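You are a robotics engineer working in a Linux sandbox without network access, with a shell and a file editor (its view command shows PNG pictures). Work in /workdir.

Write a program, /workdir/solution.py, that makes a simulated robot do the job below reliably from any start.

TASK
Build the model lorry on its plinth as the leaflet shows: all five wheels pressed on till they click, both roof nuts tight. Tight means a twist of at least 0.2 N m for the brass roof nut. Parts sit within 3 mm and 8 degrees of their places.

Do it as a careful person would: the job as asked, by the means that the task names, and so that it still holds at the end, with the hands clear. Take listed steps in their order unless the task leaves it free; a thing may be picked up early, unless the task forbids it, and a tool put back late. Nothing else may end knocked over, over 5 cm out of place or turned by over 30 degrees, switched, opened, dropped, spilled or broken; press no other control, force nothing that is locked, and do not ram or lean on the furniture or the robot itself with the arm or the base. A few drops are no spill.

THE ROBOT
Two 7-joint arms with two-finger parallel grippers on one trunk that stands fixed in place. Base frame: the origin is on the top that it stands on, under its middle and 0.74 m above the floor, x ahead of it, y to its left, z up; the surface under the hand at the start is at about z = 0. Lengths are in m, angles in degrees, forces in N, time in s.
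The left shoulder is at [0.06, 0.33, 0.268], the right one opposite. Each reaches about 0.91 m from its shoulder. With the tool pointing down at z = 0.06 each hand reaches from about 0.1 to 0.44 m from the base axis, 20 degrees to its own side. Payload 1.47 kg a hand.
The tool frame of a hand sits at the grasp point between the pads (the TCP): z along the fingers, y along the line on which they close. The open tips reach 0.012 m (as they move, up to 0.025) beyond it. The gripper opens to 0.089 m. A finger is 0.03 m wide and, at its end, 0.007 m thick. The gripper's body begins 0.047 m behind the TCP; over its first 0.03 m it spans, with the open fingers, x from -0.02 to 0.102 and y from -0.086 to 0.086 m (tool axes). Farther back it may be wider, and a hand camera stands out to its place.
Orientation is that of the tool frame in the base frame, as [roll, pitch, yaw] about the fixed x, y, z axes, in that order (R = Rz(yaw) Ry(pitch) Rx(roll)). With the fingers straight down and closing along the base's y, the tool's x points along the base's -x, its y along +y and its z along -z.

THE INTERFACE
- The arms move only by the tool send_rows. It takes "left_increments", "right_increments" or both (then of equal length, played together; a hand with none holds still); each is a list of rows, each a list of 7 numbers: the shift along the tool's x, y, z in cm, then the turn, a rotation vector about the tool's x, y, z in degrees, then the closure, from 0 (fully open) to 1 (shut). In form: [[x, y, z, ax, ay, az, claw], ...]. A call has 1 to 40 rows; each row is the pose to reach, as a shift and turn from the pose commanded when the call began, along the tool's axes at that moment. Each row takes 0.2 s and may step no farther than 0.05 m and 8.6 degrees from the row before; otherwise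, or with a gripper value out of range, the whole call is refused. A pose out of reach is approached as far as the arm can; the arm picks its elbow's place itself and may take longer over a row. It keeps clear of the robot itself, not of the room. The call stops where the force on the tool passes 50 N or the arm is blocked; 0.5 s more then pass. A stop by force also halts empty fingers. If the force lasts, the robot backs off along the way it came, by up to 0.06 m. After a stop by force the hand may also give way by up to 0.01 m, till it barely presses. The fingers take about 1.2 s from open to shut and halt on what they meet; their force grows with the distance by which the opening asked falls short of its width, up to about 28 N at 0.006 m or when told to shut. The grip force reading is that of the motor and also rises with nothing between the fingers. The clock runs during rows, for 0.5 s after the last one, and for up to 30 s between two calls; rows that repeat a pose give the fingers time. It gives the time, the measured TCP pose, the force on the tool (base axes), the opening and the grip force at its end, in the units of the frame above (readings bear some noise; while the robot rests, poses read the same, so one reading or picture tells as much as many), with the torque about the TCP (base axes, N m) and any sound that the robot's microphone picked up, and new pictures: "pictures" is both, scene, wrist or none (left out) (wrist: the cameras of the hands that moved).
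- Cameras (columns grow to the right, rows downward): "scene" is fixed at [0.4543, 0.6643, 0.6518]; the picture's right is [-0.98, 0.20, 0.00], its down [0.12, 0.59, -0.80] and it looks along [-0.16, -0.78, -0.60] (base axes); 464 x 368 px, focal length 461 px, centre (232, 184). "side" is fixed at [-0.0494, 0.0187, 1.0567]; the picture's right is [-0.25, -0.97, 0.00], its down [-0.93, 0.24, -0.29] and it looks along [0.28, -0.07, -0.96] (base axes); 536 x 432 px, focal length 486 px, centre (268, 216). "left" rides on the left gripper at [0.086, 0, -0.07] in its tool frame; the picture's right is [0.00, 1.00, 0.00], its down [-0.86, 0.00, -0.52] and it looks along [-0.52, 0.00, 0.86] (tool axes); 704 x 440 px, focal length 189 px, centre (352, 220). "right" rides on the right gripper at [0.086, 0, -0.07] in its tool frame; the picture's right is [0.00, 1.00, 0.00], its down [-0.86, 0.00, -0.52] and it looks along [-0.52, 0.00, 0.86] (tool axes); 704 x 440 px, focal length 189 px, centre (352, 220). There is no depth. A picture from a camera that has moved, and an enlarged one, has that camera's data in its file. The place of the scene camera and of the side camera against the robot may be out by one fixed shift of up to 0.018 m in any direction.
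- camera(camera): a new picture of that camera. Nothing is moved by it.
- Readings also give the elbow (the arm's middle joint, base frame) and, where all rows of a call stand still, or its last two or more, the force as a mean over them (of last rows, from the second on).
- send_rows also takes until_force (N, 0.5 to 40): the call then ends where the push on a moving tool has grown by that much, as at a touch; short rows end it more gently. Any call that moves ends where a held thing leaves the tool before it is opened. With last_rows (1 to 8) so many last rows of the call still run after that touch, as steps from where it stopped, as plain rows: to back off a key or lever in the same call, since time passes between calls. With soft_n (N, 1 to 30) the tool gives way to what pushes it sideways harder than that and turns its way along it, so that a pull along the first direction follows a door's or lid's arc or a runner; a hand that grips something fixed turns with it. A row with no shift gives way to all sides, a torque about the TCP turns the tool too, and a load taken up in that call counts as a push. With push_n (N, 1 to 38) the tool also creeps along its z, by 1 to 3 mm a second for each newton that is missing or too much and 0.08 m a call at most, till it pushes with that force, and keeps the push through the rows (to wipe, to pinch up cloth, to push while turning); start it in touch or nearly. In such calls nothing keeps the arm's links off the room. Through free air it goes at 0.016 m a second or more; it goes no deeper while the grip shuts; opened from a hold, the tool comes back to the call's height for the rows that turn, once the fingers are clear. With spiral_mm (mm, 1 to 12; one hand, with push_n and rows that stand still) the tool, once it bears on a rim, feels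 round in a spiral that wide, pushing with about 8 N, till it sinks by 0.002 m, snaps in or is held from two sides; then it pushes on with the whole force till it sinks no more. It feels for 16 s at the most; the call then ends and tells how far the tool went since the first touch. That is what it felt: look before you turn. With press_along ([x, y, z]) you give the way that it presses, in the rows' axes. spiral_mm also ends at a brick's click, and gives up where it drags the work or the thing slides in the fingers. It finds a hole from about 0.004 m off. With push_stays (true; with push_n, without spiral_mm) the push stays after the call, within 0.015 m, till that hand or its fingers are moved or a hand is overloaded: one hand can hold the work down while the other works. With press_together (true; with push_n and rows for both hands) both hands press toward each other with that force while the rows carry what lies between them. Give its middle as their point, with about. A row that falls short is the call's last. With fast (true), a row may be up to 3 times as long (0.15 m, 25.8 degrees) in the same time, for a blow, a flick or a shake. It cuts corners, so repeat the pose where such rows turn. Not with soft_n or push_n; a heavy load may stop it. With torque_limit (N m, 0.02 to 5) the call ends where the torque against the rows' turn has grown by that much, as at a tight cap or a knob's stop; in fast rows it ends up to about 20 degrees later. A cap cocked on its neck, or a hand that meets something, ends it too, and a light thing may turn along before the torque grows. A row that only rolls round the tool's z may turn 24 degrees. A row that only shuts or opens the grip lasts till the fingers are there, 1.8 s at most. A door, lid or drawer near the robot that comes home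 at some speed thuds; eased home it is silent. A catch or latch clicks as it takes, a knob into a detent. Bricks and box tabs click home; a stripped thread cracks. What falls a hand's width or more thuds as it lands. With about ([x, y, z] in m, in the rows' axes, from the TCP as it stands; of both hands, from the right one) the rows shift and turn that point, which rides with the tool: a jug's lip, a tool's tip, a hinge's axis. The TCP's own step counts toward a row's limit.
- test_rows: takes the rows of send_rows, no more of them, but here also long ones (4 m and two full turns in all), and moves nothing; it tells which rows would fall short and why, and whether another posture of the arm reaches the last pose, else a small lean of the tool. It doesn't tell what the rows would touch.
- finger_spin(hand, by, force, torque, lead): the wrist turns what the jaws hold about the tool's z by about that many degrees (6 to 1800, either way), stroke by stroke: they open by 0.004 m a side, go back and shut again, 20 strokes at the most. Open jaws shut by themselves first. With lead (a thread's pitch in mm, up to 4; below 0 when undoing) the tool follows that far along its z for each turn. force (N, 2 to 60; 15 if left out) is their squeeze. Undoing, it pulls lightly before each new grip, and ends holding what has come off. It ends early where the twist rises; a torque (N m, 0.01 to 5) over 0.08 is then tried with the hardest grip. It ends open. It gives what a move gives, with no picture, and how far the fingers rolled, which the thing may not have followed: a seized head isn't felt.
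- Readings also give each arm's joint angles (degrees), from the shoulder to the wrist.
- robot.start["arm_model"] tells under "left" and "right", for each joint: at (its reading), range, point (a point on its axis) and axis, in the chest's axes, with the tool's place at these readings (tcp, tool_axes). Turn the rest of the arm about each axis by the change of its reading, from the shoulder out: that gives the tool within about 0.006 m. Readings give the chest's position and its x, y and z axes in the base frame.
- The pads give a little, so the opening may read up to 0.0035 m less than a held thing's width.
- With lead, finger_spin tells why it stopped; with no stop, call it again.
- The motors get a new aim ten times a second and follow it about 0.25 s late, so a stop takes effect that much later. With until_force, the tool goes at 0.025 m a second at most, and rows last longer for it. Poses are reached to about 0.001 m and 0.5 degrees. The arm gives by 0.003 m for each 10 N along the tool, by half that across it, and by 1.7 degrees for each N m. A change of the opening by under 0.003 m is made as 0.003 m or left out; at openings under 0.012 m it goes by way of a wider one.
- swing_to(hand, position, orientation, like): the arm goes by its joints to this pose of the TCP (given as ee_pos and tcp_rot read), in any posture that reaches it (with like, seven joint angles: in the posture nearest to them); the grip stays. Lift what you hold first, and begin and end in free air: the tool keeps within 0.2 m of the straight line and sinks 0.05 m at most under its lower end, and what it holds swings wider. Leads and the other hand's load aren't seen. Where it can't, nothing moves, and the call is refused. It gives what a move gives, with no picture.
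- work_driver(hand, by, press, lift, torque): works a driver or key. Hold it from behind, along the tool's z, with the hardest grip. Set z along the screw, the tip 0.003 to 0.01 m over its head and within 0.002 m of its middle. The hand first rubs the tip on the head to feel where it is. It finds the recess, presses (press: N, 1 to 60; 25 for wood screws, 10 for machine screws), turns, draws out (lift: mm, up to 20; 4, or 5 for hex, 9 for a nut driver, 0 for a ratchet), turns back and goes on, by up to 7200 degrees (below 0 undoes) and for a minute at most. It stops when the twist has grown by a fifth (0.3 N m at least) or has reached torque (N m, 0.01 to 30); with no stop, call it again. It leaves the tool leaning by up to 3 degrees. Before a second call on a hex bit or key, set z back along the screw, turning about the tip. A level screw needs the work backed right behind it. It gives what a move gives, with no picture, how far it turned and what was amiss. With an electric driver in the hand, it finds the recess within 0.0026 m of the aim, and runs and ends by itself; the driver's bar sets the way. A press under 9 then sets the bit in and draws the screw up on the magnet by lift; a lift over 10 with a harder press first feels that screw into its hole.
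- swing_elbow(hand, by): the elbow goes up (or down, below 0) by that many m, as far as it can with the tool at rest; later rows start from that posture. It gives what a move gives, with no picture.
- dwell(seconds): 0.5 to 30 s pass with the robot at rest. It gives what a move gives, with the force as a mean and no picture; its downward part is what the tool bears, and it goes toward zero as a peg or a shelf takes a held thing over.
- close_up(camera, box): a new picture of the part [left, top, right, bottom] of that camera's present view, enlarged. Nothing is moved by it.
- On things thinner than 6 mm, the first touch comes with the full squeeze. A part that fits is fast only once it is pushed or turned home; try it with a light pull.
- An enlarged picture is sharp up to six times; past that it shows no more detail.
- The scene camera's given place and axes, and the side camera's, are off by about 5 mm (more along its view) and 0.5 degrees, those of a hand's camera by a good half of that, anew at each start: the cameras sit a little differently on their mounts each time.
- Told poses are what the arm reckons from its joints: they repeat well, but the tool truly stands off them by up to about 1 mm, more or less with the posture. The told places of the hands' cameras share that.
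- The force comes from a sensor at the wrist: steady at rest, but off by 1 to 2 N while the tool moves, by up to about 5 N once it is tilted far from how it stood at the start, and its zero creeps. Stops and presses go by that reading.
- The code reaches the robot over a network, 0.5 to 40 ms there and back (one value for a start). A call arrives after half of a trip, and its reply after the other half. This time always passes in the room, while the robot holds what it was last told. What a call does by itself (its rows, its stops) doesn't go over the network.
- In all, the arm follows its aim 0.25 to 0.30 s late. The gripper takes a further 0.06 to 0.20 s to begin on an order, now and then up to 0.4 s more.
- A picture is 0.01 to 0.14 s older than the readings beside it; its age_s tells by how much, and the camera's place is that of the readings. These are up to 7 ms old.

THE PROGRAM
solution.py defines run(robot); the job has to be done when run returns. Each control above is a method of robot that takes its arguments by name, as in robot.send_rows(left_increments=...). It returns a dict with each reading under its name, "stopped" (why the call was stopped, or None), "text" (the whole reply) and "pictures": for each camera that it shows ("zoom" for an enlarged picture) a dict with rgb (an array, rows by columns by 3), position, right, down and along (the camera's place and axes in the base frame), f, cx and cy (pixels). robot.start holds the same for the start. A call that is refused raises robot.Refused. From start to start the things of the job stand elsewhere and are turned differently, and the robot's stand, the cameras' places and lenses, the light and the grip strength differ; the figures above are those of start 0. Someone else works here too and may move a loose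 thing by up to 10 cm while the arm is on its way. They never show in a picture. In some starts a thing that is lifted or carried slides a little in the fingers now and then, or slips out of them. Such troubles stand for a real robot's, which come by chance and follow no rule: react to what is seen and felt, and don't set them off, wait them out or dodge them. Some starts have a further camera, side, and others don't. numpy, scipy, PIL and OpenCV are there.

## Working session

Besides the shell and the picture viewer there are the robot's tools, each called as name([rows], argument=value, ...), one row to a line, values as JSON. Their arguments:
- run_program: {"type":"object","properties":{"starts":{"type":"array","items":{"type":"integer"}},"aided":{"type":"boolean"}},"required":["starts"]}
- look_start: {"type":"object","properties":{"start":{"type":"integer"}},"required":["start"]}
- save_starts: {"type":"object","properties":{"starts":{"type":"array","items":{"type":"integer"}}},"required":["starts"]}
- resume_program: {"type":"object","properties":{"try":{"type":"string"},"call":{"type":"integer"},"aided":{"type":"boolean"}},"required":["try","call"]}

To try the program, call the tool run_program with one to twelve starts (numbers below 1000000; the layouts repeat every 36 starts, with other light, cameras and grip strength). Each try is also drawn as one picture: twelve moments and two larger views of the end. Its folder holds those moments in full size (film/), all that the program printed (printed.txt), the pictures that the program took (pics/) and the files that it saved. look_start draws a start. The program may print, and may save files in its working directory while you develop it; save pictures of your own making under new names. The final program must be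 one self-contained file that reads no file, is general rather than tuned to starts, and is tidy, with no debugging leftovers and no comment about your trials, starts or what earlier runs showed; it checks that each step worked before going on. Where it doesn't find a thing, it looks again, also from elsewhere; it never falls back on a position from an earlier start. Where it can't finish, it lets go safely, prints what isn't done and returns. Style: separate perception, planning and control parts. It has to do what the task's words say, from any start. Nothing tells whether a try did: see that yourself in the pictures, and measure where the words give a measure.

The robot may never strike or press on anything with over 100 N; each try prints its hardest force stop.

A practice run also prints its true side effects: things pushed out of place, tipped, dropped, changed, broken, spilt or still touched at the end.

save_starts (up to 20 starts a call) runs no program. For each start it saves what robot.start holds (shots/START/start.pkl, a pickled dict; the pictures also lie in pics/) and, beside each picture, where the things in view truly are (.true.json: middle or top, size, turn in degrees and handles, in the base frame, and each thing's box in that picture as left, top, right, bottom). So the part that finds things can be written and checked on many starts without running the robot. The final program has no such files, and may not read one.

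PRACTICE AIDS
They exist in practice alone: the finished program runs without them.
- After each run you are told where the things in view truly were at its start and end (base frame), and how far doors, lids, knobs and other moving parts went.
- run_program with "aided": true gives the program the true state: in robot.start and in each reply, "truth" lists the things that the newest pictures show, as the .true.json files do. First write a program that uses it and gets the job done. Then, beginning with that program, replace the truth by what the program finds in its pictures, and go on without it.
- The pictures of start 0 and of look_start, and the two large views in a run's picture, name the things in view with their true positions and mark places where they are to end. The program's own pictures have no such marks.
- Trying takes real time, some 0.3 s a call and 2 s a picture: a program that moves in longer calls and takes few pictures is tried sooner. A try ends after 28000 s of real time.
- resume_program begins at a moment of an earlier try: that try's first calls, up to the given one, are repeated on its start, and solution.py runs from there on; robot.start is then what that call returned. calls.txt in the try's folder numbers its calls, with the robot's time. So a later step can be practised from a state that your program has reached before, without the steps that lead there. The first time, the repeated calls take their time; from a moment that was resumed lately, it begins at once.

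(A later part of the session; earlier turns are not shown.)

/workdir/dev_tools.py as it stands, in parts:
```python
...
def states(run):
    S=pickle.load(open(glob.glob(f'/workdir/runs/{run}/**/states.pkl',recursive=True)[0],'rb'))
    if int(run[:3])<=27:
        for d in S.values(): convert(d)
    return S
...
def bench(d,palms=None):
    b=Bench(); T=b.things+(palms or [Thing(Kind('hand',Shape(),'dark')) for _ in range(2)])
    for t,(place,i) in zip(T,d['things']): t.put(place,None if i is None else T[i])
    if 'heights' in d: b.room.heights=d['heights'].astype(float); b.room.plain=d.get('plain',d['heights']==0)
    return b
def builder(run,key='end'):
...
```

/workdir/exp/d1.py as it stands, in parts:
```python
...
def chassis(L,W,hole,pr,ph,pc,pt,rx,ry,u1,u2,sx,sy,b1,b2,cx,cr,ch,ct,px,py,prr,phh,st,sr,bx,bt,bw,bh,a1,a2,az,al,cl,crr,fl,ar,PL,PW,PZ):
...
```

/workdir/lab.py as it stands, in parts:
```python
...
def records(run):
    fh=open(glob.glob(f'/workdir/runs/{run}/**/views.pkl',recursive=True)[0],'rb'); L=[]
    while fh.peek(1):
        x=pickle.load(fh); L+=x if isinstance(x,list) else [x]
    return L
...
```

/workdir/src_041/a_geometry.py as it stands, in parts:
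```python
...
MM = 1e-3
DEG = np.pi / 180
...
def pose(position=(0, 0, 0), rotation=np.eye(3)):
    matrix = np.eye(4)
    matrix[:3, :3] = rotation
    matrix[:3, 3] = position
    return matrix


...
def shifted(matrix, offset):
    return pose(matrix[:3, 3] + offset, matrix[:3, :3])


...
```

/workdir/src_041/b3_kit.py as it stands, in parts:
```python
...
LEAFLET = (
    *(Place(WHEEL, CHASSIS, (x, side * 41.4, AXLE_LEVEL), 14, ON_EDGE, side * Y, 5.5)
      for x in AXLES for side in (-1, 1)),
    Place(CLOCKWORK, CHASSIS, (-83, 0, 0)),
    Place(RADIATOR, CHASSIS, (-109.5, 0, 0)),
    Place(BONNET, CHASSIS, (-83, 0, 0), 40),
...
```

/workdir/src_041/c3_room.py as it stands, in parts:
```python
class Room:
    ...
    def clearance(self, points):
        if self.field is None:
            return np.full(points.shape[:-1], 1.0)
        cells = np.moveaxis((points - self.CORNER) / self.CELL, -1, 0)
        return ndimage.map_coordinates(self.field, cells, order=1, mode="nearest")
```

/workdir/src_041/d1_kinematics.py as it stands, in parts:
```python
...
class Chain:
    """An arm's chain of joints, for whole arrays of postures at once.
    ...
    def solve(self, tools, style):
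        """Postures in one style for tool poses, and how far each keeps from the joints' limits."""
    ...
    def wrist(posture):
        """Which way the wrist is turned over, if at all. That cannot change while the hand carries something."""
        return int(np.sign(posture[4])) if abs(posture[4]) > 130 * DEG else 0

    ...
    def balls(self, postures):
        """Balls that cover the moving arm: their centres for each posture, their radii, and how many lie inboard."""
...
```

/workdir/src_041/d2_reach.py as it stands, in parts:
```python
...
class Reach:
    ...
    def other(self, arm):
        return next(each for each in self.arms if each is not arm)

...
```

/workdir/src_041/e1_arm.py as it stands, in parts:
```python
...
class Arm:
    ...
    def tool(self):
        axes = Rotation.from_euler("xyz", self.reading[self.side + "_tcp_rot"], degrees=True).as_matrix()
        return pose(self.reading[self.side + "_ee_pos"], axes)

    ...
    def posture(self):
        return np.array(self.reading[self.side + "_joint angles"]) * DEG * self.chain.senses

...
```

View /workdir/runs/041_start325/film.png

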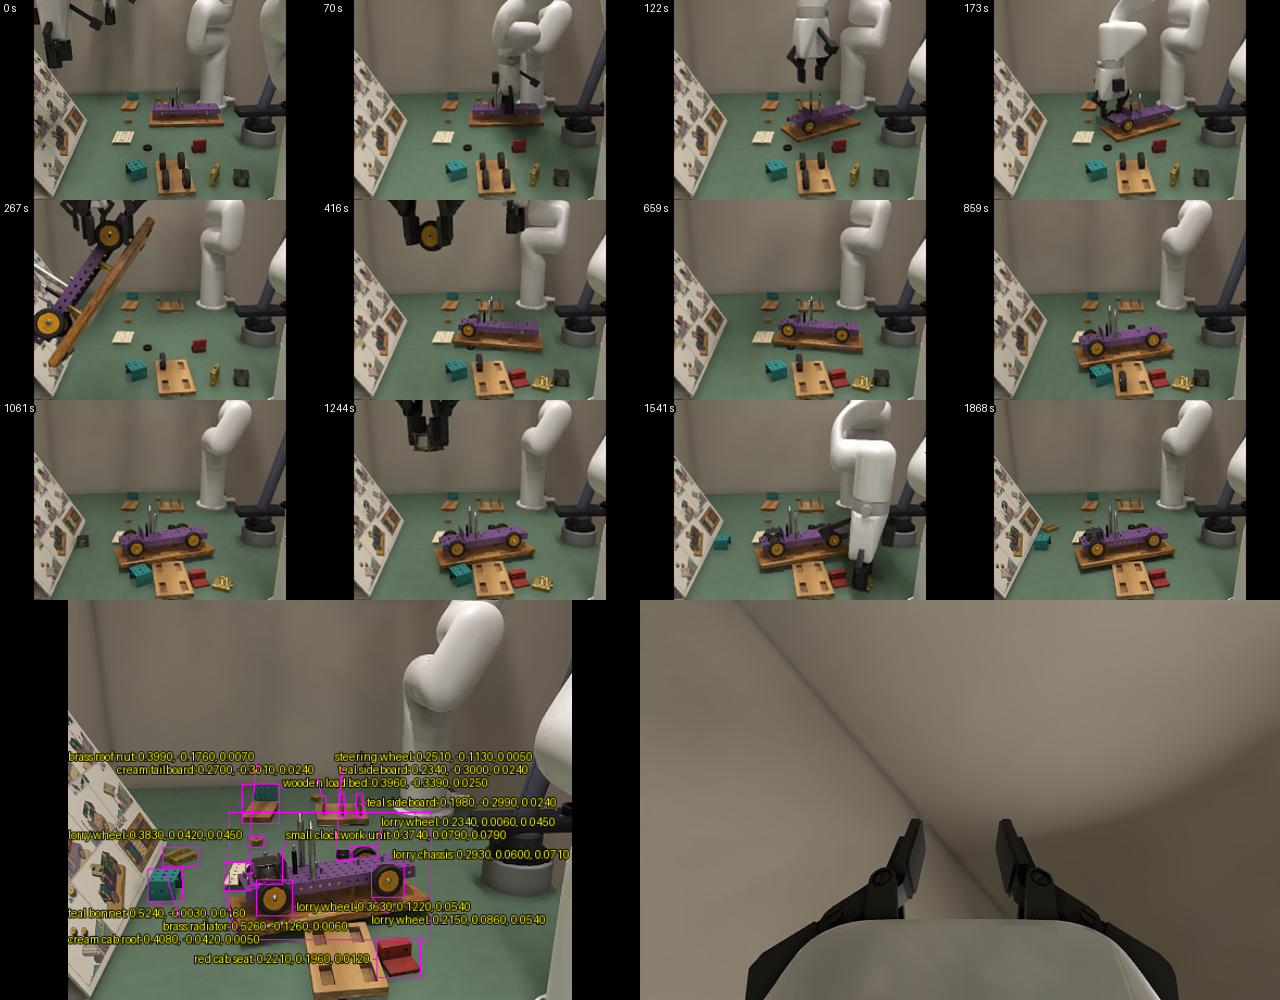

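```bash
cd /workdir; sed -n 546,583p runs/041_start325/log.txt | cut -c1-170; echo; grep -n "! " runs/041_start332/log.txt | tail -22 | cut -c1-150
```

```text
1176 SETBACK the radiator lies another way than it seemed
1176   plan radiator [ 531. -123.   23.] to TABLE [ 510. -110.    5.] w 44.0 tip [10.  0. 26.] total 2.36 right lean 30 [ 37   6   0 118 -35  58 -78] cost 1.14 ret 0.00 s
1183   reconsider radiator 0.4741557174175995 0.49763275259522965
1183     measure radiator s 0.49 m 0.000 c 0.75 [-2.2  1.8 -1.2  0.5 -1.1  1.6] 
1186     grip 44.1 (44.0) 27.2
1187   put right lean 60 [ 48  11   0 121 -65  73 129] cost 0.98 ret 0.00 sweep 0
1195     measure radiator s 0.47 m 0.000 c 0.71 [ 0.6 -0.3  0.9 -0.3 -0.3 -0.1] 
1200   reconsider radiator 0.6273339489604861 0.6513349872092803
1200     measure radiator s 0.56 m 0.000 c 0.72 [ 0.9 -1.   0.1 -0.   0.   0.1] 
1200   released out 0.1 aside 1.8 turn 0.4
1200   plan radiator [ 526. -126.    5.] to TABLE [ 525. -125.    0.] w 44.0 tip [-5.  0. 16.] total 2.38 right lean 30 [12 21  0 94 25 83 49] cost 1.13 ret 0.00 sweep 0
1208   reconsider radiator 0.6836055566409452 0.6868284026063579
1208     measure radiator s 0.70 m 0.009 c 0.65 [-0.3 -0.2  0.4  0.2  0.2 -0.1] 
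1210 SETBACK the right hand did not arrive: stopped in row 2 (right hand): the force on the tool changed by as much as was asked; the commanded pose now lies on the row's
1210   plan radiator [ 526. -127.    5.] to TABLE [ 525. -125.    0.] w 44.0 tip [10.  0. 11.] total 3.14 right lean 60 [   3   40    0   76   42  108 -136] cost 1.75 ret
1216    ! send_rows stopped in row 5 (right hand): the force on the tool passed its limit at 50 N (the readings are from after the None
1216 SETBACK the right hand did not arrive: stopped in row 5 (right hand): the force on the tool passed its limit at 50 N (the readings are from after the stop); the comm
1216   plan radiator [ 526. -127.    5.] to TABLE [ 525. -125.    0.] w 44.0 tip [-5.  0. 16.] total 3.52 right lean 30 [12 21  0 94 25 83 50] cost 2.26 ret 0.00 sweep 0
1223   reconsider radiator 0.6854923386160381 0.680404662206229
1223     measure radiator s 0.69 m 0.010 c 0.65 [ 0.  -0.   0.4  0.3  0.2 -0. ] 
1225 SETBACK the right hand did not arrive: stopped in row 2 (right hand): the force on the tool changed by as much as was asked; the commanded pose now lies on the row's
1225   plan radiator [ 526. -127.    5.] to TABLE [ 525. -125.    0.] w 44.0 tip [10.  0. 11.] total 4.24 right lean 60 [   3   40    0   76   42  108 -136] cost 2.85 ret
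1231    ! send_rows stopped in row 5 (right hand): the force on the tool passed its limit at 50 N (the readings are from after the None
1231 SETBACK the right hand did not arrive: stopped in row 5 (right hand): the force on the tool passed its limit at 50 N (the readings are from after the stop); the comm
1231   plan radiator [ 526. -127.    5.] to TABLE [ 525. -125.    0.] w 44.0 tip [-5.  0. 16.] total 4.62 right lean 30 [12 21  0 94 25 83 50] cost 3.36 ret 0.00 sweep 0
1238   reconsider radiator 0.6785061347790878 0.6601695167533496
1238     measure radiator s 0.68 m 0.009 c 0.65 [-0.2  0.1  0.4  0.3  0.2  0.1] 
1240 SETBACK the right hand did not arrive: stopped in row 2 (right hand): the force on the tool changed by as much as was asked; the commanded pose now lies on the row's
1240   plan radiator [ 526. -126.    5.] to TABLE [ 525. -125.    0.] w 44.0 tip [10.  0. 11.] total 5.34 right lean 60 [   3   40    0   76   42  108 -136] cost 3.95 ret
1246 SETBACK the right hand did not arrive: None
1246   plan radiator [ 526. -126.    5.] to TABLE [ 525. -125.    0.] w 44.0 tip [-5.  0. 16.] total 5.72 right lean 30 [12 21  0 94 25 83 49] cost 4.46 ret 0.00 sweep 0
1253   reconsider radiator 0.6900938816088226 0.6677601496046176
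1253     measure radiator s 0.68 m 0.010 c 0.66 [ 0.1 -0.1  0.4  0.3  0.1 -0.1] 
1255 SETBACK the right hand did not arrive: stopped in row 2 (right hand): the force on the tool changed by as much as was asked; the commanded pose now lies on the row's
1255   plan radiator [ 526. -127.    5.] to TABLE [ 525. -125.    0.] w 44.0 tip [10.  0. 11.] total 6.44 right lean 60 [   3   39    0   76   42  108 -136] cost 5.05 ret
1261    ! send_rows stopped in row 5 (right hand): the force on the tool passed its limit at 50 N (the readings are from after the None
1261 SETBACK the right hand did not arrive: stopped in row 5 (right hand): the force on the tool passed its limit at 50 N (the readings are from after the stop); the comm
1261   plan radiator [ 526. -127.    5.] to TABLE [ 525. -125.    0.] w 44.0 tip [-5.  0. 16.] total 6.82 right lean 30 [12 21  0 94 25 83 50] cost 5.56 ret 0.00 sweep 0

229:576    ! swing_to stopped (right hand): the force on the tool passed its limit at 50 N (the readings are from after the stop); t None
230:577    ! swing_to stopped (right hand): the force on the tool passed its limit at 50 N (the readings are from after the stop); t None
253:663    ! swing_to stopped (right hand): the force on the tool passed its limit at 50 N (the readings are from after the stop); t None
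254:664    ! swing_to stopped (right hand): the arm was blocked (forearm on something outside); the commanded pose is now the measur None
255:665    ! swing_to stopped (right hand): the arm was blocked (forearm on something outside); the commanded pose is now the measur None
256:666    ! swing_to stopped (right hand): the arm was blocked; the commanded pose is now the measured one None
257:667    ! swing_to stopped (right hand): the arm was blocked; the commanded pose is now the measured one None
259:675    ! swing_to stopped (right hand): the arm was blocked (forearm on something outside); the commanded pose is now the measur None
260:676    ! swing_to stopped (right hand): the arm was blocked (forearm on something outside); the commanded pose is now the measur None
261:677    ! swing_to stopped (right hand): the arm was blocked (forearm on something outside); the commanded pose is now the measur None
276:738    ! swing_to stopped (right hand): the arm was blocked (forearm on something outside); the commanded pose is now the measur None
277:739    ! swing_to stopped (right hand): the arm was blocked (forearm on something outside); the commanded pose is now the measur None
278:740    ! swing_to stopped (right hand): the arm was blocked (forearm on something outside); the commanded pose is now the measur None
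282:750    ! swing_to stopped (right hand): the arm was blocked; the commanded pose is now the measured one None
283:751    ! swing_to stopped (right hand): the force on the tool passed its limit at 50 N (the readings are from after the stop); t None
284:752    ! swing_to stopped (right hand): the force on the tool passed its limit at 50 N (the readings are from after the stop); t None
285:753    ! swing_to stopped (right hand): the force on the tool passed its limit at 50 N (the readings are from after the stop); t None
286:754    ! swing_to stopped (right hand): the arm was blocked; the commanded pose is now the measured one None
287:755    ! swing_to stopped (right hand): the arm was blocked; the commanded pose is now the measured one None
295:797    ! swing_to stopped (right hand): the arm was blocked (forearm on something outside); the commanded pose is now the measur None
296:798    ! swing_to stopped (right hand): the arm was blocked (forearm on something outside); the commanded pose is now the measur None
297:799    ! swing_to stopped (right hand): the arm was blocked (forearm on something outside); the commanded pose is now the measur None
```

```bash
cd /workdir; grep -n "SETBACK\|force on the tool passed\|STEP" runs/041_start328/log.txt | cut -c1-140 | head -50; echo; grep -n -B8 -A4 "force on the tool passed" runs/041_start327/log.txt | cut -c1-170 | head -40
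```

```text
15:37 STEP 0 wheel clock 35.8 real 94
46:101 STEP 1 wheel clock 132.1 real 295
54:121 SETBACK the left hand did not arrive: None
58:127 SETBACK the left hand did not arrive: None
61:129 SETBACK the left hand cannot get down there
79:165 SETBACK the left hand did not arrive: None
82:168 SETBACK the left hand cannot get down there
93:202 SETBACK the left hand did not arrive: None
97:208 SETBACK the left hand did not arrive: None
101:214 SETBACK the left hand did not arrive: None
119:254    ! send_rows stopped in row 9 (left hand): the force on the tool passed its limit at 62 N (the readings are from after the  None
120:254 SETBACK the left hand did not arrive: stopped in row 9 (left hand): the force on the tool passed its limit at 62 N (the readings are
123:259 SETBACK the chassis has been moved
159:344 STEP 2 wheel clock 465.4 real 952
185:388 STEP 3 wheel clock 519.0 real 1033
210:430 STEP 4 clockwork unit clock 569.1 real 1117
224:459 STEP 5 radiator clock 606.5 real 1176
238:486 STEP 6 bonnet clock 639.6 real 1226
252:515 STEP 7 steering wheel clock 678.6 real 1298
271:552 STEP 8 seat clock 725.0 real 1388
285:577 STEP 9 load bed clock 755.8 real 1446
299:602 STEP 10 tailboard clock 788.6 real 1521
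316:631 STEP 11 sideboard clock 825.9 real 1614
333:657 STEP 12 sideboard clock 856.2 real 1684
350:684 STEP 13 roof clock 888.7 real 1753
364:712 STEP 14 nut clock 932.4 real 1868
403:785 STEP 15 nut clock 1069.8 real 2222

131-238 SETBACK the clockwork unit slipped from the left hand
132-246     measure clockwork unit s 0.07 m 1.000 c 0.03 [ 0.3 -0.6  0.  -0.5  0.2 -0.3] 
133-257     measure clockwork unit s 0.07 m 1.000 c 0.03 [-0.4  0.2  0.  -0.5  0.3 -1. ] 
134-274     measure clockwork unit s 0.08 m 1.000 c 0.03 [-0.9 -0.   0.  -0.5  0.3  1.4] 
135-281     measure clockwork unit s 0.10 m 0.872 c 0.02 [ 0.9 -0.6 -0.  -0.5  0.3 -0.6] 
136-287     measure clockwork unit s 0.09 m 0.951 c 0.03 [ 0.4  0.4  0.  -0.5  0.2  1. ] 
137-298     measure clockwork unit s 0.11 m 0.950 c 0.02 [-0.5 -1.5 -0.  -0.5  0.2 -0.1] 
138-305     measure clockwork unit s 0.14 m 0.856 c 0.03 [-0.3  0.2  0.  -0.6  0.1  5.2] 
139:313    ! swing_to stopped (right hand): the force on the tool passed its limit at 50 N (the readings are from after the stop); t None
140-318     measure clockwork unit s 0.11 m 0.842 c 0.03 [-0.1 -1.1 -0.  -0.5  0.2  1. ] 
141-335     measure clockwork unit s 0.11 m 0.941 c 0.03 [ 0.3  0.7  0.  -0.6  0.3 -3.7] 
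142-341     measure clockwork unit s 0.08 m 0.998 c 0.02 [ 0.8  0.6  0.  -0.5  0.3  1.5] 
143-347     measure clockwork unit s 0.07 m 1.000 c 0.02 [-0.4  0.7  0.  -0.5  0.3  1.3] 
```

```bash
cd /workdir; sed -n 46,160p runs/041_start328/log.txt | cut -c1-175 | grep -v "measure wheel s\|measure chassis s"; sed -n 139,175p runs/041_start327/log.txt | cut -c1-150
```

```text
101 STEP 1 wheel clock 132.1 real 295
101   plan wheel [368. 257.  26.] to chassis w 43.3 tip [ 0. -8.  8.] total 1.05 left lean 0 [-14 -28   0 146   0  62  11] cost 0.06 ret 0.00 sweep 0
108     measure wheel rack s 0.58 m 0.000 c 0.89 [-0.5  0.  -0.  -0.1  0.3  0.1] 
111     grip 43.7 (43.3) 25.9
112   put left lean 0 [-78   6   0 112   0  61  91] cost 0.72 ret 0.00 sweep 0
121 SETBACK the left hand did not arrive: None
121   put left lean 0 [-78   6   0 112   0  61  91] cost 1.79 ret 0.00 sweep 0
127 SETBACK the left hand did not arrive: None
127   put left lean 0 [-78   6   0 112   0  61  91] cost 2.89 ret 0.00 sweep 0
129    ? left hand would fall short: row 1, 2, 3, 4, 5, 6 (row 1: the arm would meet the other arm; short by 0.01 m and 0.0 degrees; another posture of the arm reaches the las
129 SETBACK the left hand cannot get down there
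129   put left lean 0 [-27 -29   0 147   0  62  -3] cost 0.03 ret 0.00 sweep 0
136     measure wheel rack s 0.64 m 0.000 c 0.91 [-0.5  0.   0.1 -0.   0.1 -0.1] 
139     measure wheel rack s 0.63 m 0.000 c 0.95 [ 0.6  0.3 -0.2  0.4  0.1 -0.3] 
139     out 16.2 aside 0.3 turn 0.3 F [-0.4 -0.2 -0.1] 
141     out 0.2 aside 0.4 turn 0.4 F [-0.4 -0.3  0.7] touch
144     measure wheel rack s 0.52 m 0.000 c 0.90 [ 0.3 -0.1  0.  -0.2 -0.1  0.2] 
144   released out 0.0 aside 0.2 turn 0.7
144   plan wheel [336. 188.  26.] to chassis w 43.3 tip [ 0. -8.  8.] total 3.09 left lean 0 [ 62 -15 -78 123 163 -62  18] cost 0.29 ret 0.00 sweep 0
152     measure wheel rack s 0.61 m 0.000 c 0.82 [ 0.3 -0.2 -0.2 -0.   0.1  0.1] 
155     grip 43.7 (43.3) 27.0
156   put left lean 0 [  89  -40 -154   66  163  -77  -78] cost 2.00 ret 0.00 sweep 0
165 SETBACK the left hand did not arrive: None
165   put left lean 0 [  89  -41 -154   66  163  -77  -78] cost 3.07 ret 0.00 sweep 0
168    ? left hand would fall short: row 1 (row 1: the arm would meet the other arm; short by 0.007 m and 0.0 degrees; another posture of the arm reaches the last pose)
168 SETBACK the left hand cannot get down there
168   put left lean 0 [ -6 -25 -37 140 163 -62 -32] cost 0.32 ret 0.00 sweep 0
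181   released out -0.1 aside 0.8 turn 0.2
181   plan wheel [187. 151.  22.] to chassis w 43.3 tip [ 0. -4. -7.] total 2.43 left lean 33 [-42 -18   0 138  -9  92 137] cost 0.48 ret 0.00 sweep 0
192     grip 43.7 (43.3) 26.6
193   put left lean 33 [ -91    2    0  123   41   55 -131] cost 1.36 ret 0.00 sweep 0
202 SETBACK the left hand did not arrive: None
202   put left lean 33 [ -91    2    0  123   41   55 -131] cost 2.36 ret 0.00 sweep 0
208 SETBACK the left hand did not arrive: None
208   put left lean 33 [ -91    2    0  123   41   55 -131] cost 3.46 ret 0.00 sweep 0
214 SETBACK the left hand did not arrive: None
214   put left lean 30 [ -53   14   40  105   -3   93 -166] cost 1.15 ret 0.06 sweep 0
224     measure wheel rack s 0.58 m 0.000 c 0.88 [-1.  -0.2 -0.3 -0.4  0.3  0.1] 
227     measure wheel rack s 0.58 m 0.000 c 0.83 [ 0.1 -0.7 -0.4 -0.5 -0.1 -0. ] 
227     out 16.7 aside 0.5 turn 0.3 F [-0.2  0.4  0.8] 
229     out 1.2 aside 0.5 turn 0.3 F [-0.5  0.2  1.2] touch
232     measure wheel rack s 0.52 m 0.000 c 0.86 [ 0.8  1.1 -0.4  0.4 -0.4  0.1] 
232   released out 0.6 aside 0.4 turn 0.4
232   plan wheel [368. 257.  26.] to chassis w 43.3 tip [ 0. -8.  8.] total 3.75 left lean 0 [  90  -15  -93  118  163  -63 -150] cost 0.29 ret 0.00 sweep 0
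241     measure wheel rack s 0.55 m 0.000 c 0.88 [-0.4  0.3 -0.2 -0.2  0.7  0.2] 
244     grip 43.0 (43.3) 26.2
245   put left lean 0 [  85  -25 -140   94  163  -68  -63] cost 2.63 ret 0.12 sweep 0
254    ! send_rows stopped in row 9 (left hand): the force on the tool passed its limit at 62 N (the readings are from after the  None
254 SETBACK the left hand did not arrive: stopped in row 9 (left hand): the force on the tool passed its limit at 62 N (the readings are from after the stop); the commanded po
254   put left lean 0 [ 62 -15 -77 123 163 -62  17] cost 0.31 ret 0.00 sweep 0
259   forgot chassis
259 SETBACK the chassis has been moved
265   identify 0.65 chassis [191. -81.  56.] [0. 0. 1.] |
265   put left lean 0 [ -5 -24 -40 138 163 -62 -34] cost 0.30 ret 0.00 sweep 0
276   released out -0.2 aside 1.1 turn 0.3
276   plan chassis [191. -81.  66.] to TABLE [191. -61.  56.] w 63.5 tip [  8.   0. -15.] total 1.54 left lean 0 [-106    0   40  120    0   60 -165] cost 0.89 ret 0.06 sweep 
287     grip 63.7 (63.5) 26.6
294   released out -0.1 aside 0.8 turn 0.1
294   plan wheel [326. 277.  26.] to chassis w 43.3 tip [ 0. -8. 15.] total 1.70 left lean 0 [-12 -37   0 152   0  64  12] cost 0.28 ret 0.00 sweep 0
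301     measure wheel rack s 0.60 m 0.000 c 0.97 [ 0.  -0.5 -0.1 -0.3 -0.1 -0.2] 
304     grip 43.7 (43.3) 26.3
305   put left lean 0 [-43   2 -40 118   1  60 102] cost 0.90 ret 0.00 sweep 0
320     out 8.1 aside 0.2 turn 0.2 F [-1.4 -0.1  0.1] 
322     out 5.1 aside 0.3 turn 0.2 F [-0.9  0.2 -0.1] 
325   released out 5.3 aside 0.3 turn 0.2
325   put right lean 21 [  13  -46   49  144 -163  -59  144] cost 1.41 ret 0.00 sweep 0
340    ! send_rows None snap
341   squeezed 54.9 1 [ 2.  -0.5  1.4]
344   released out 0.1 aside 0.7 turn 0.4
344 STEP 2 wheel clock 465.4 real 952
344   plan wheel [294. 207.  26.] to chassis w 43.3 tip [ 0. -8.  8.] total 0.26 right lean 0 [66 23  0 89  0 67 90] cost 0.02 ret 0.00 sweep 0
313    ! swing_to stopped (right hand): the force on the tool passed its limit at 50 N (the readings are from after the stop); t None
318     measure clockwork unit s 0.11 m 0.842 c 0.03 [-0.1 -1.1 -0.  -0.5  0.2  1. ] 
335     measure clockwork unit s 0.11 m 0.941 c 0.03 [ 0.3  0.7  0.  -0.6  0.3 -3.7] 
341     measure clockwork unit s 0.08 m 0.998 c 0.02 [ 0.8  0.6  0.  -0.5  0.3  1.5] 
347     measure clockwork unit s 0.07 m 1.000 c 0.02 [-0.4  0.7  0.  -0.5  0.3  1.3] 
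348   identify 0.67 clockwork unit [375. 799.  30.] [ 0.8  0.2 -0.5] |
349    ! swing_to stopped (left hand): the held thing left the tool; the commanded pose is now the measured one thud
353     measure clockwork unit s 0.06 m 1.000 c 0.02 [-0.5 -0.2  0.  -0.5  0.2  0.8] 
359   identify 0.28 clockwork unit [544. 185.  29.] [ 0.   0.6 -0.8] |
361     measure clockwork unit s 0.07 m 0.998 c 0.02 [ 0.1 -0.3  0.  -0.5  0.3  1.3] 
363   identify 0.61 clockwork unit [543. 185.  29.] [ 0.   0.6 -0.8] |
363   plan clockwork unit [544. 174.  15.] to TABLE [225. 137.  17.] w 33.8 tip [12.  0.  2.] total 3.82 left lean 47 [ -15  -12    0  146  -81   21 -
369   reconsider clockwork unit 0.5550732516665924 0.564434961918579
369     measure clockwork unit s 0.57 m 0.000 c 0.62 [ 1.6 -0.5 -0.3 -1.   0.4  0.7] 
372     grip 34.0 (33.8) 27.8
373   put left lean 60 [ -4 -15   0 148 -41  94 146] cost 1.40 ret 0.00 sweep 0
382     measure clockwork unit s 0.65 m 0.000 c 0.30 [-0.6 -0.7 -0.5 -1.2  1.5  0.8] 
387   reconsider clockwork unit 0.46632286560766467 0.5225347911439695
387     measure clockwork unit s 0.64 m 0.124 c 0.29 [-0.2  0.5  0.   0.3 -0.   0.4] 
387 SETBACK the clockwork unit is not where it was
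391   identify 0.42 clockwork unit [225. 138.  17.] [1. 0. 0.] |
394     measure clockwork unit s 0.59 m 0.029 c 0.39 [0.6 1.4 0.1 0.3 0.1 0.8] 
394   plan clockwork unit [214. 126.  17.] to TABLE [213. 125.   0.] w 33.8 tip [ 5.  0. 16.] total 2.35 right lean 30 [  75  -12    0  143  -33   26 
402   reconsider clockwork unit 0.7110511780672862 0.7648731425553352
402     measure clockwork unit s 0.76 m 0.000 c 0.58 [-0.6 -1.  -0.   0.2 -0.1 -0.4] 
405     grip 34.0 (33.8) 28.0
406   put right lean 60 [  49   33    0   87   42  104 -138] cost 0.93 ret 0.00 sweep 0
412     measure clockwork unit s 0.80 m 0.000 c 0.65 [-0.1 -0.   0.3 -0.2 -0.1 -0. ] 
417   reconsider clockwork unit 0.6660697557927246 0.6819334726191787
417     measure clockwork unit s 0.68 m 0.000 c 0.64 [-0.4  0.1  0.1  0.1  0.  -0. ] 
417   released out 0.1 aside 0.4 turn 0.1
417   plan clockwork unit [212. 125.  18.] to chassis w 33.8 tip [0. 0. 8.] total 0.10 right lean 0 [  71    3    0  116    0   60 -108] cost 0.01 ret
425   reconsider clockwork unit 0.6887882697405922 0.6834299461523581
425     measure clockwork unit s 0.68 m 0.000 c 0.60 [ 0.2 -0.  -0.   0.2  0.2  0.1] 
428     grip 34.0 (33.8) 27.9
429   put right lean 0 [ 33 -14   0 134   0  59 -63] cost 0.02 ret 0.00 sweep 0
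436     measure clockwork unit s 0.68 m 0.000 c 0.73 [ 0.1 -0.4 -0.4  0.1 -0.1 -0. ] 
```

```bash
cd /workdir; export OMP_NUM_THREADS=1; cat exp/vroom.py; timeout 200 python -m exp.vroom 041_start328:121 041_start327:238 041_start325:1210 041_start332:253
```

```text
"""vroom.py run:key .. : the room maps"""
from lab import *
import dev_tools as D
ims=[]
for a in sys.argv[1:]:
    run,key=(a+':end').split(':')[:2]; d=D.states(run)[int(key) if key.isdigit() else key]; b=D.bench(d)
    h=b.room.heights; top=b.room.top(); im=cv2.applyColorMap((h/0.28*255).astype(np.uint8),cv2.COLORMAP_JET); im[~top]//=3
    S=4; im=cv2.resize(im,None,fx=S,fy=S,interpolation=cv2.INTER_NEAREST)
    for s,w in b.drawn():
        p=(carry(w,s.corners)-Room.CORNER)[:,1::-1]/Room.CELL*S+S/2; cv2.polylines(im,[cv2.convexHull(p.astype(np.int32))],True,(255,255,255),1)
    for x,y in((.06,.33),(.06,-.33),(0,0)): cv2.circle(im,(int((y+1.25)/Room.CELL*S),int((x+.45)/Room.CELL*S)),4*S,(0,0,0),2)
    im=im[::-1,::-1][20*S:95*S,30*S:165*S].copy(); cv2.putText(im,a,(3,14),0,.5,(255,255,255)); ims.append(im)
tile(ims,3)
```

View /workdir/v/m.png

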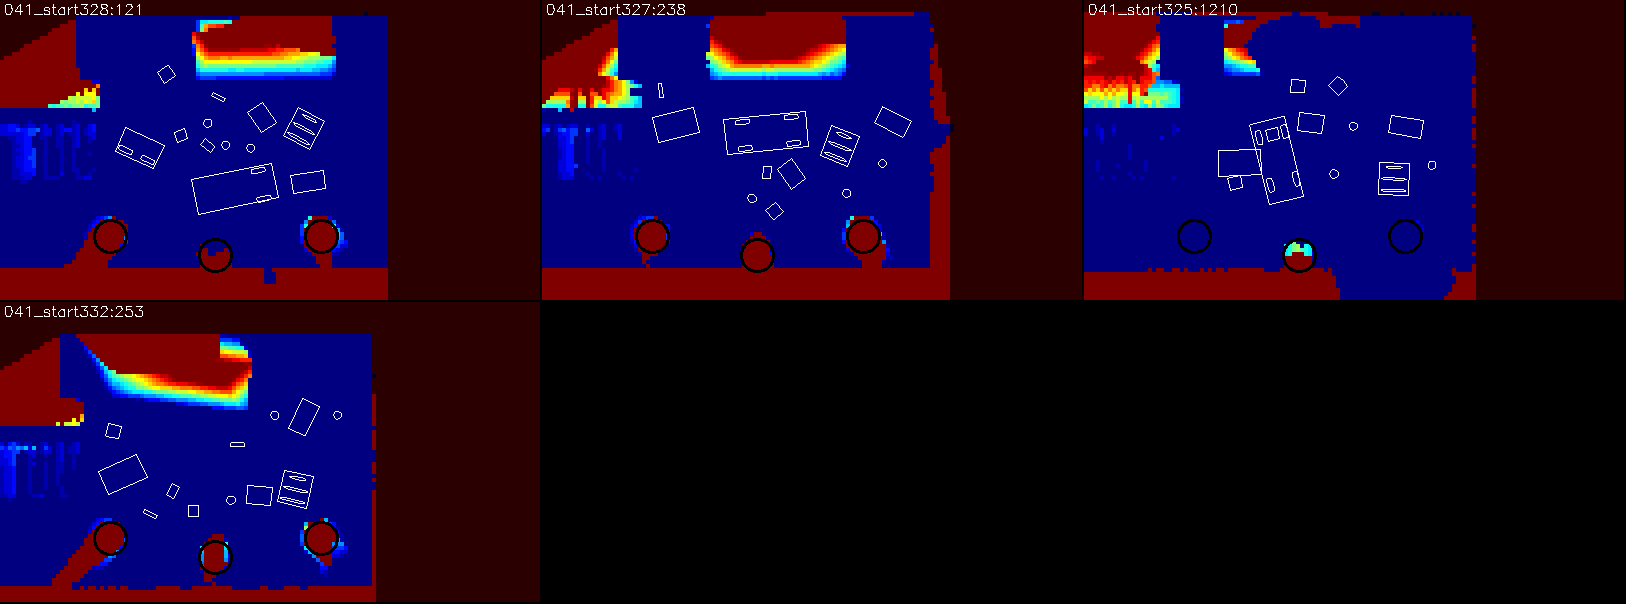

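```bash
cd /workdir; export OMP_NUM_THREADS=1; sed -n 300,316p runs/041_start327/calls.txt | tr '\n' ';'; ls runs/041_start327/film; cat > exp/x2.py <<'E'
from lab import *
import dev_tools as D
for d in records('041_start327'):
    if 240<d['call']<360: print(d['call'],d['side'],(d['posture']/DEG).round(),(d['tool'][:3,3]/MM).round(),round(d['f']))
E
python -m exp.x2 | awk '$NF<200'
```

```text
300 392.9 s close_up;301 395.0 s close_up;302 398.8 s swing_to;303 398.8 s camera;304 398.9 s close_up;305 399.0 s close_up;306 399.8 s close_up;307 403.4 s close_up;308 404.5 s close_up;309 408.5 s swing_to;310 408.5 s camera;311 410.5 s swing_to;312 412.0 s swing_to;313 413.4 s swing_to;314 415.7 s swing_to;315 418.2 s swing_to;316 418.2 s camera;00_0s.png
01_50s.png
02_95s.png
03_154s.png
04_215s.png
05_332s.png
06_464s.png
07_675s.png
08_792s.png
09_979s.png
10_1148s.png
11_1379s.png
241 left [  3. -44.  -0. 135.  -0.  89. -90.] [312. 338. 340.] 189
252 left [  2. -44.  -0. 135.  -0.  89.  -0.] [312. 339. 340.] 189
271 left [  0. -44.   1. 135.   1.  89.  89.] [312. 338. 340.] 189
279 right [ 18.  -1.   4. 100.   0.  81.  90.] [ 501. -149.  338.] 189
285 right [18. -1.  4. 99.  0. 81.  0.] [ 500. -150.  340.] 189
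290 right [ 18.  -1.   4.  99.   0.  81. -90.] [ 500. -150.  340.] 189
294 left [-75.  15.  -3.  80.   1.  85.  89.] [ 176. -207.  340.] 189
303 left [-76.  15.  -2.  80.   0.  86.  -0.] [ 176. -207.  340.] 189
310 left [-81.  15.   4.  80.  -1.  85. -89.] [ 177. -207.  340.] 189
316 right [-22.  -5.   6. 103.  -4.  78.   8.] [ 504. -478.  351.] 189
324 left [-61.  15.  -2.  80.   0.  85. -91.] [ 316. -156.  340.] 189
330 left [-76. -16.   0. 116.  -0.  81. -90.] [160. -51. 339.] 189
332 left [-74. -16.  -1. 116.  -0.  81.  -0.] [160. -51. 339.] 189
339 left [-74. -16.  -1. 116.  -0.  81.  90.] [160. -51. 339.] 189
343 left [-16.  -4.  -0. 103.  -0.  81.  90.] [500. 201. 340.] 189
351 left [-10.  -4.  -6. 103.  -0.  81. -90.] [500. 200. 340.] 189
355 left [-43. -26.  -2. 123.  -1.  82. -89.] [301.  80. 340.] 189
358 left [-45. -26.  -1. 123.  -0.  82.   0.] [300.  80. 340.] 189
```

```bash
cd /workdir; export OMP_NUM_THREADS=1; cat > exp/x3.py <<'E'
from lab import *
import dev_tools as D
for key in (121,165,202,254):
    b=D.builder('041_start328',key); arm=[a for a in b.arms if a.side=='left'][0]; s=arm.stand; step=LEAFLET[1]
    way=b.bench.chassis.pose[:3,:3]@step.way
    print(key,'reading',(arm.posture/DEG).round(),(arm.tool[:3,3]/MM).round(),'tool',(s.tool[:3,3]/MM).round(),'clear now %.1f'%(b.reach.clearance(arm,arm.posture[None])[0]/MM), 'other',(b.reach.other(arm).posture/DEG).round())
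    style=(s.above/DEG,Chain.STYLES[Chain.wrist(s.above)][0][1])
    T=[s.gate,s.hover,s.tool,shifted(s.hover,15.5*MM*way),shifted(s.tool,15.5*MM*way)]
    P,room=arm.chain.solve(T,style); print('   ',(b.reach.clearance(arm,P)/MM).round(1))
    c,r,_=arm.chain.balls(arm.posture[None]); col=b.reach.other(arm).chain.column
    d=np.linalg.norm(c[0][:,None]-col[:,:3],axis=-1)-col[:,3]-r[:,None]; i,j=np.unravel_index(d.argmin(),d.shape); print('    ball',i,'col',j,round(d.min()/MM,1))
def top2(h,el):
    labels,_=ndimage.label(ndimage.binary_opening(h==0,np.ones(el))); sizes=np.bincount(labels.ravel())
    cells=np.argwhere((labels>0)&(sizes[labels]>60)); cells=np.vstack([cells,cells*[0,1]])[:,::-1].astype(np.int32)
    return cv2.fillConvexPoly(np.zeros(h.shape,np.uint8),cv2.convexHull(cells),1)>0
for run in sorted(glob.glob('runs/04[01]_start*')):
    S=D.states(run.split('/')[1]); h=S['end']['heights'].astype(float)
    o=[]
    for el in ((3,3),(9,3),(13,3)):
        t=top2(h,el); ys=[np.flatnonzero(t[int((x+.45)/.0125)]) for x in (.1,.4,.6)]
        o.append(' '.join('%4.0f'%((y.min()*.0125-1.25)*1000) if len(y) else 'none' for y in ys)+' x%4.0f'%((np.argwhere(t)[:,0].max()*.0125-.45)*1000)+' n%5d'%t.sum())
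    print(run[-12:],' | '.join(o))
E
timeout 500 python -m exp.x3
```

```text
121 reading [-75.   7.  -3. 113.   0.  60.  90.] [ 165. -158.  198.] tool [ 167. -157.   61.] clear now 18.5 other [  0. -30.  -0.  80.  -0.  60. -68.]
    [19.6 28.2 45.3 23.8 35.7]
    ball 21 col 6 18.5
165 reading [  83.  -42. -143.   68.  156.  -77.  -74.] [ 165. -157.  198.] tool [ 167. -157.   61.] clear now 11.7 other [  0. -30.  -0.  80.  -0.  60. -68.]
    [19.5 18.  12.  13.1 -1.1]
    ball 21 col 6 18.4
202 reading [ -88.    8.   -3.  126.   46.   49. -139.] [ 144. -158.  146.] tool [ 155. -156.   61.] clear now 13.9 other [  0. -30.  -0.  80.  -0.  60. -68.]
    [13.4 24.4 43.6 15.  34.3]
    ball 14 col 5 13.9
254 reading [  77.  -44. -134.   80.  149.  -72.  -66.] [ 172. -129.  154.] tool [ 167. -158.   61.] clear now -0.6 other [  0. -30.  -0.  80.  -0.  60. -68.]
    [77.2 17.7 11.8 12.9 -1.7]
    ball 21 col 6 49.9
040_start306 -575 -575 -550 x 738 n11711 | -538 -538 -538 x 738 n11377 | -538 -538 -538 x 738 n11319
040_start307 -538 -538 -538 x 750 n11548 | -538 -538 -538 x 750 n11338 | -538 -538 -538 x 750 n11276
040_start308 -650 -650 -650 x 738 n11908 | -650 -650 -650 x 738 n11908 | -638 -638 -638 x 738 n11812
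040_start309 -538 -538 -538 x 738 n11007 | -538 -538 -538 x 738 n10725 | -538 -538 -538 x 738 n10563
040_start310 -500 -500 -500 x 700 n10935 | -500 -500 -500 x 700 n10927 | -500 -500 -500 x 700 n10927
040_start311 -837 -837 -837 x 750 n13304 | -837 -837 -837 x 750 n13300 | -837 -837 -837 x 750 n13300
040_start312 -487 -487 -487 x 688 n10542 | -487 -487 -487 x 688 n 9996 | -487 -487 -487 x 688 n 9927
040_start313 -487 -487 -487 x 688 n10261 | -487 -487 -487 x 688 n 9714 | -487 -487 -487 x 688 n 9661
040_start314 -500 -500 -487 x 688 n10861 | -487 -487 -487 x 688 n10787 | -487 -487 -487 x 688 n10787
040_start315 -938 -938 -938 x 738 n13243 | -938 -938 -938 x 738 n13000 | -938 -938 -938 x 738 n13000
040_start316 -538 -538 -538 x 738 n11008 | -538 -538 -538 x 738 n10789 | -538 -538 -538 x 738 n10789
040_start317 -538 -538 -538 x 738 n11350 | -538 -538 -538 x 738 n11104 | -538 -538 -538 x 738 n11041
041_start318 -538 -538 -538 x 750 n11467 | -538 -538 -538 x 750 n11124 | -538 -538 -538 x 750 n11010
041_start319 -538 -538 -538 x 738 n11067 | -538 -538 -538 x 738 n10626 | -538 -538 -538 x 738 n10607
041_start320 -538 -538 -538 x 738 n11004 | -538 -538 -538 x 738 n10639 | -538 -538 -538 x 738 n10521
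041_start322 -538 -538 -538 x 750 n11111 | -538 -538 -538 x 750 n10908 | -538 -538 -538 x 750 n10908
041_start323 -538 -538 -538 x 738 n11026 | -538 -538 -538 x 738 n10725 | -538 -538 -538 x 738 n10725
041_start324 -638 -638 -638 x 738 n11702 | -638 -638 -638 x 738 n11702 | -638 -638 -638 x 738 n11702
041_start325 -550 -550 -550 x 750 n12325 | -538 -538 -538 x 750 n12008 | -538 -538 -538 x 750 n12008
041_start326 -850 -850 -837 x 688 n12796 | -837 -837 -837 x 688 n12660 | -837 -837 -837 x 688 n12660
041_start327 -600 -600 -562 x 750 n11986 | -550 -550 -550 x 750 n11657 | -550 -550 -550 x 750 n11657
041_start328 -538 -538 -538 x 738 n10929 | -538 -538 -538 x 738 n10563 | -538 -538 -538 x 738 n10468
041_start332 -912 -775 -587 x 700 n13369 | -900 -775 -587 x 700 n13312 | -888 -775 -587 x 700 n13236
041_start349 -500 -500 -487 x 688 n10760 | -487 -487 -487 x 688 n 9785 | -487 -487 -487 x 688 n 9714
```

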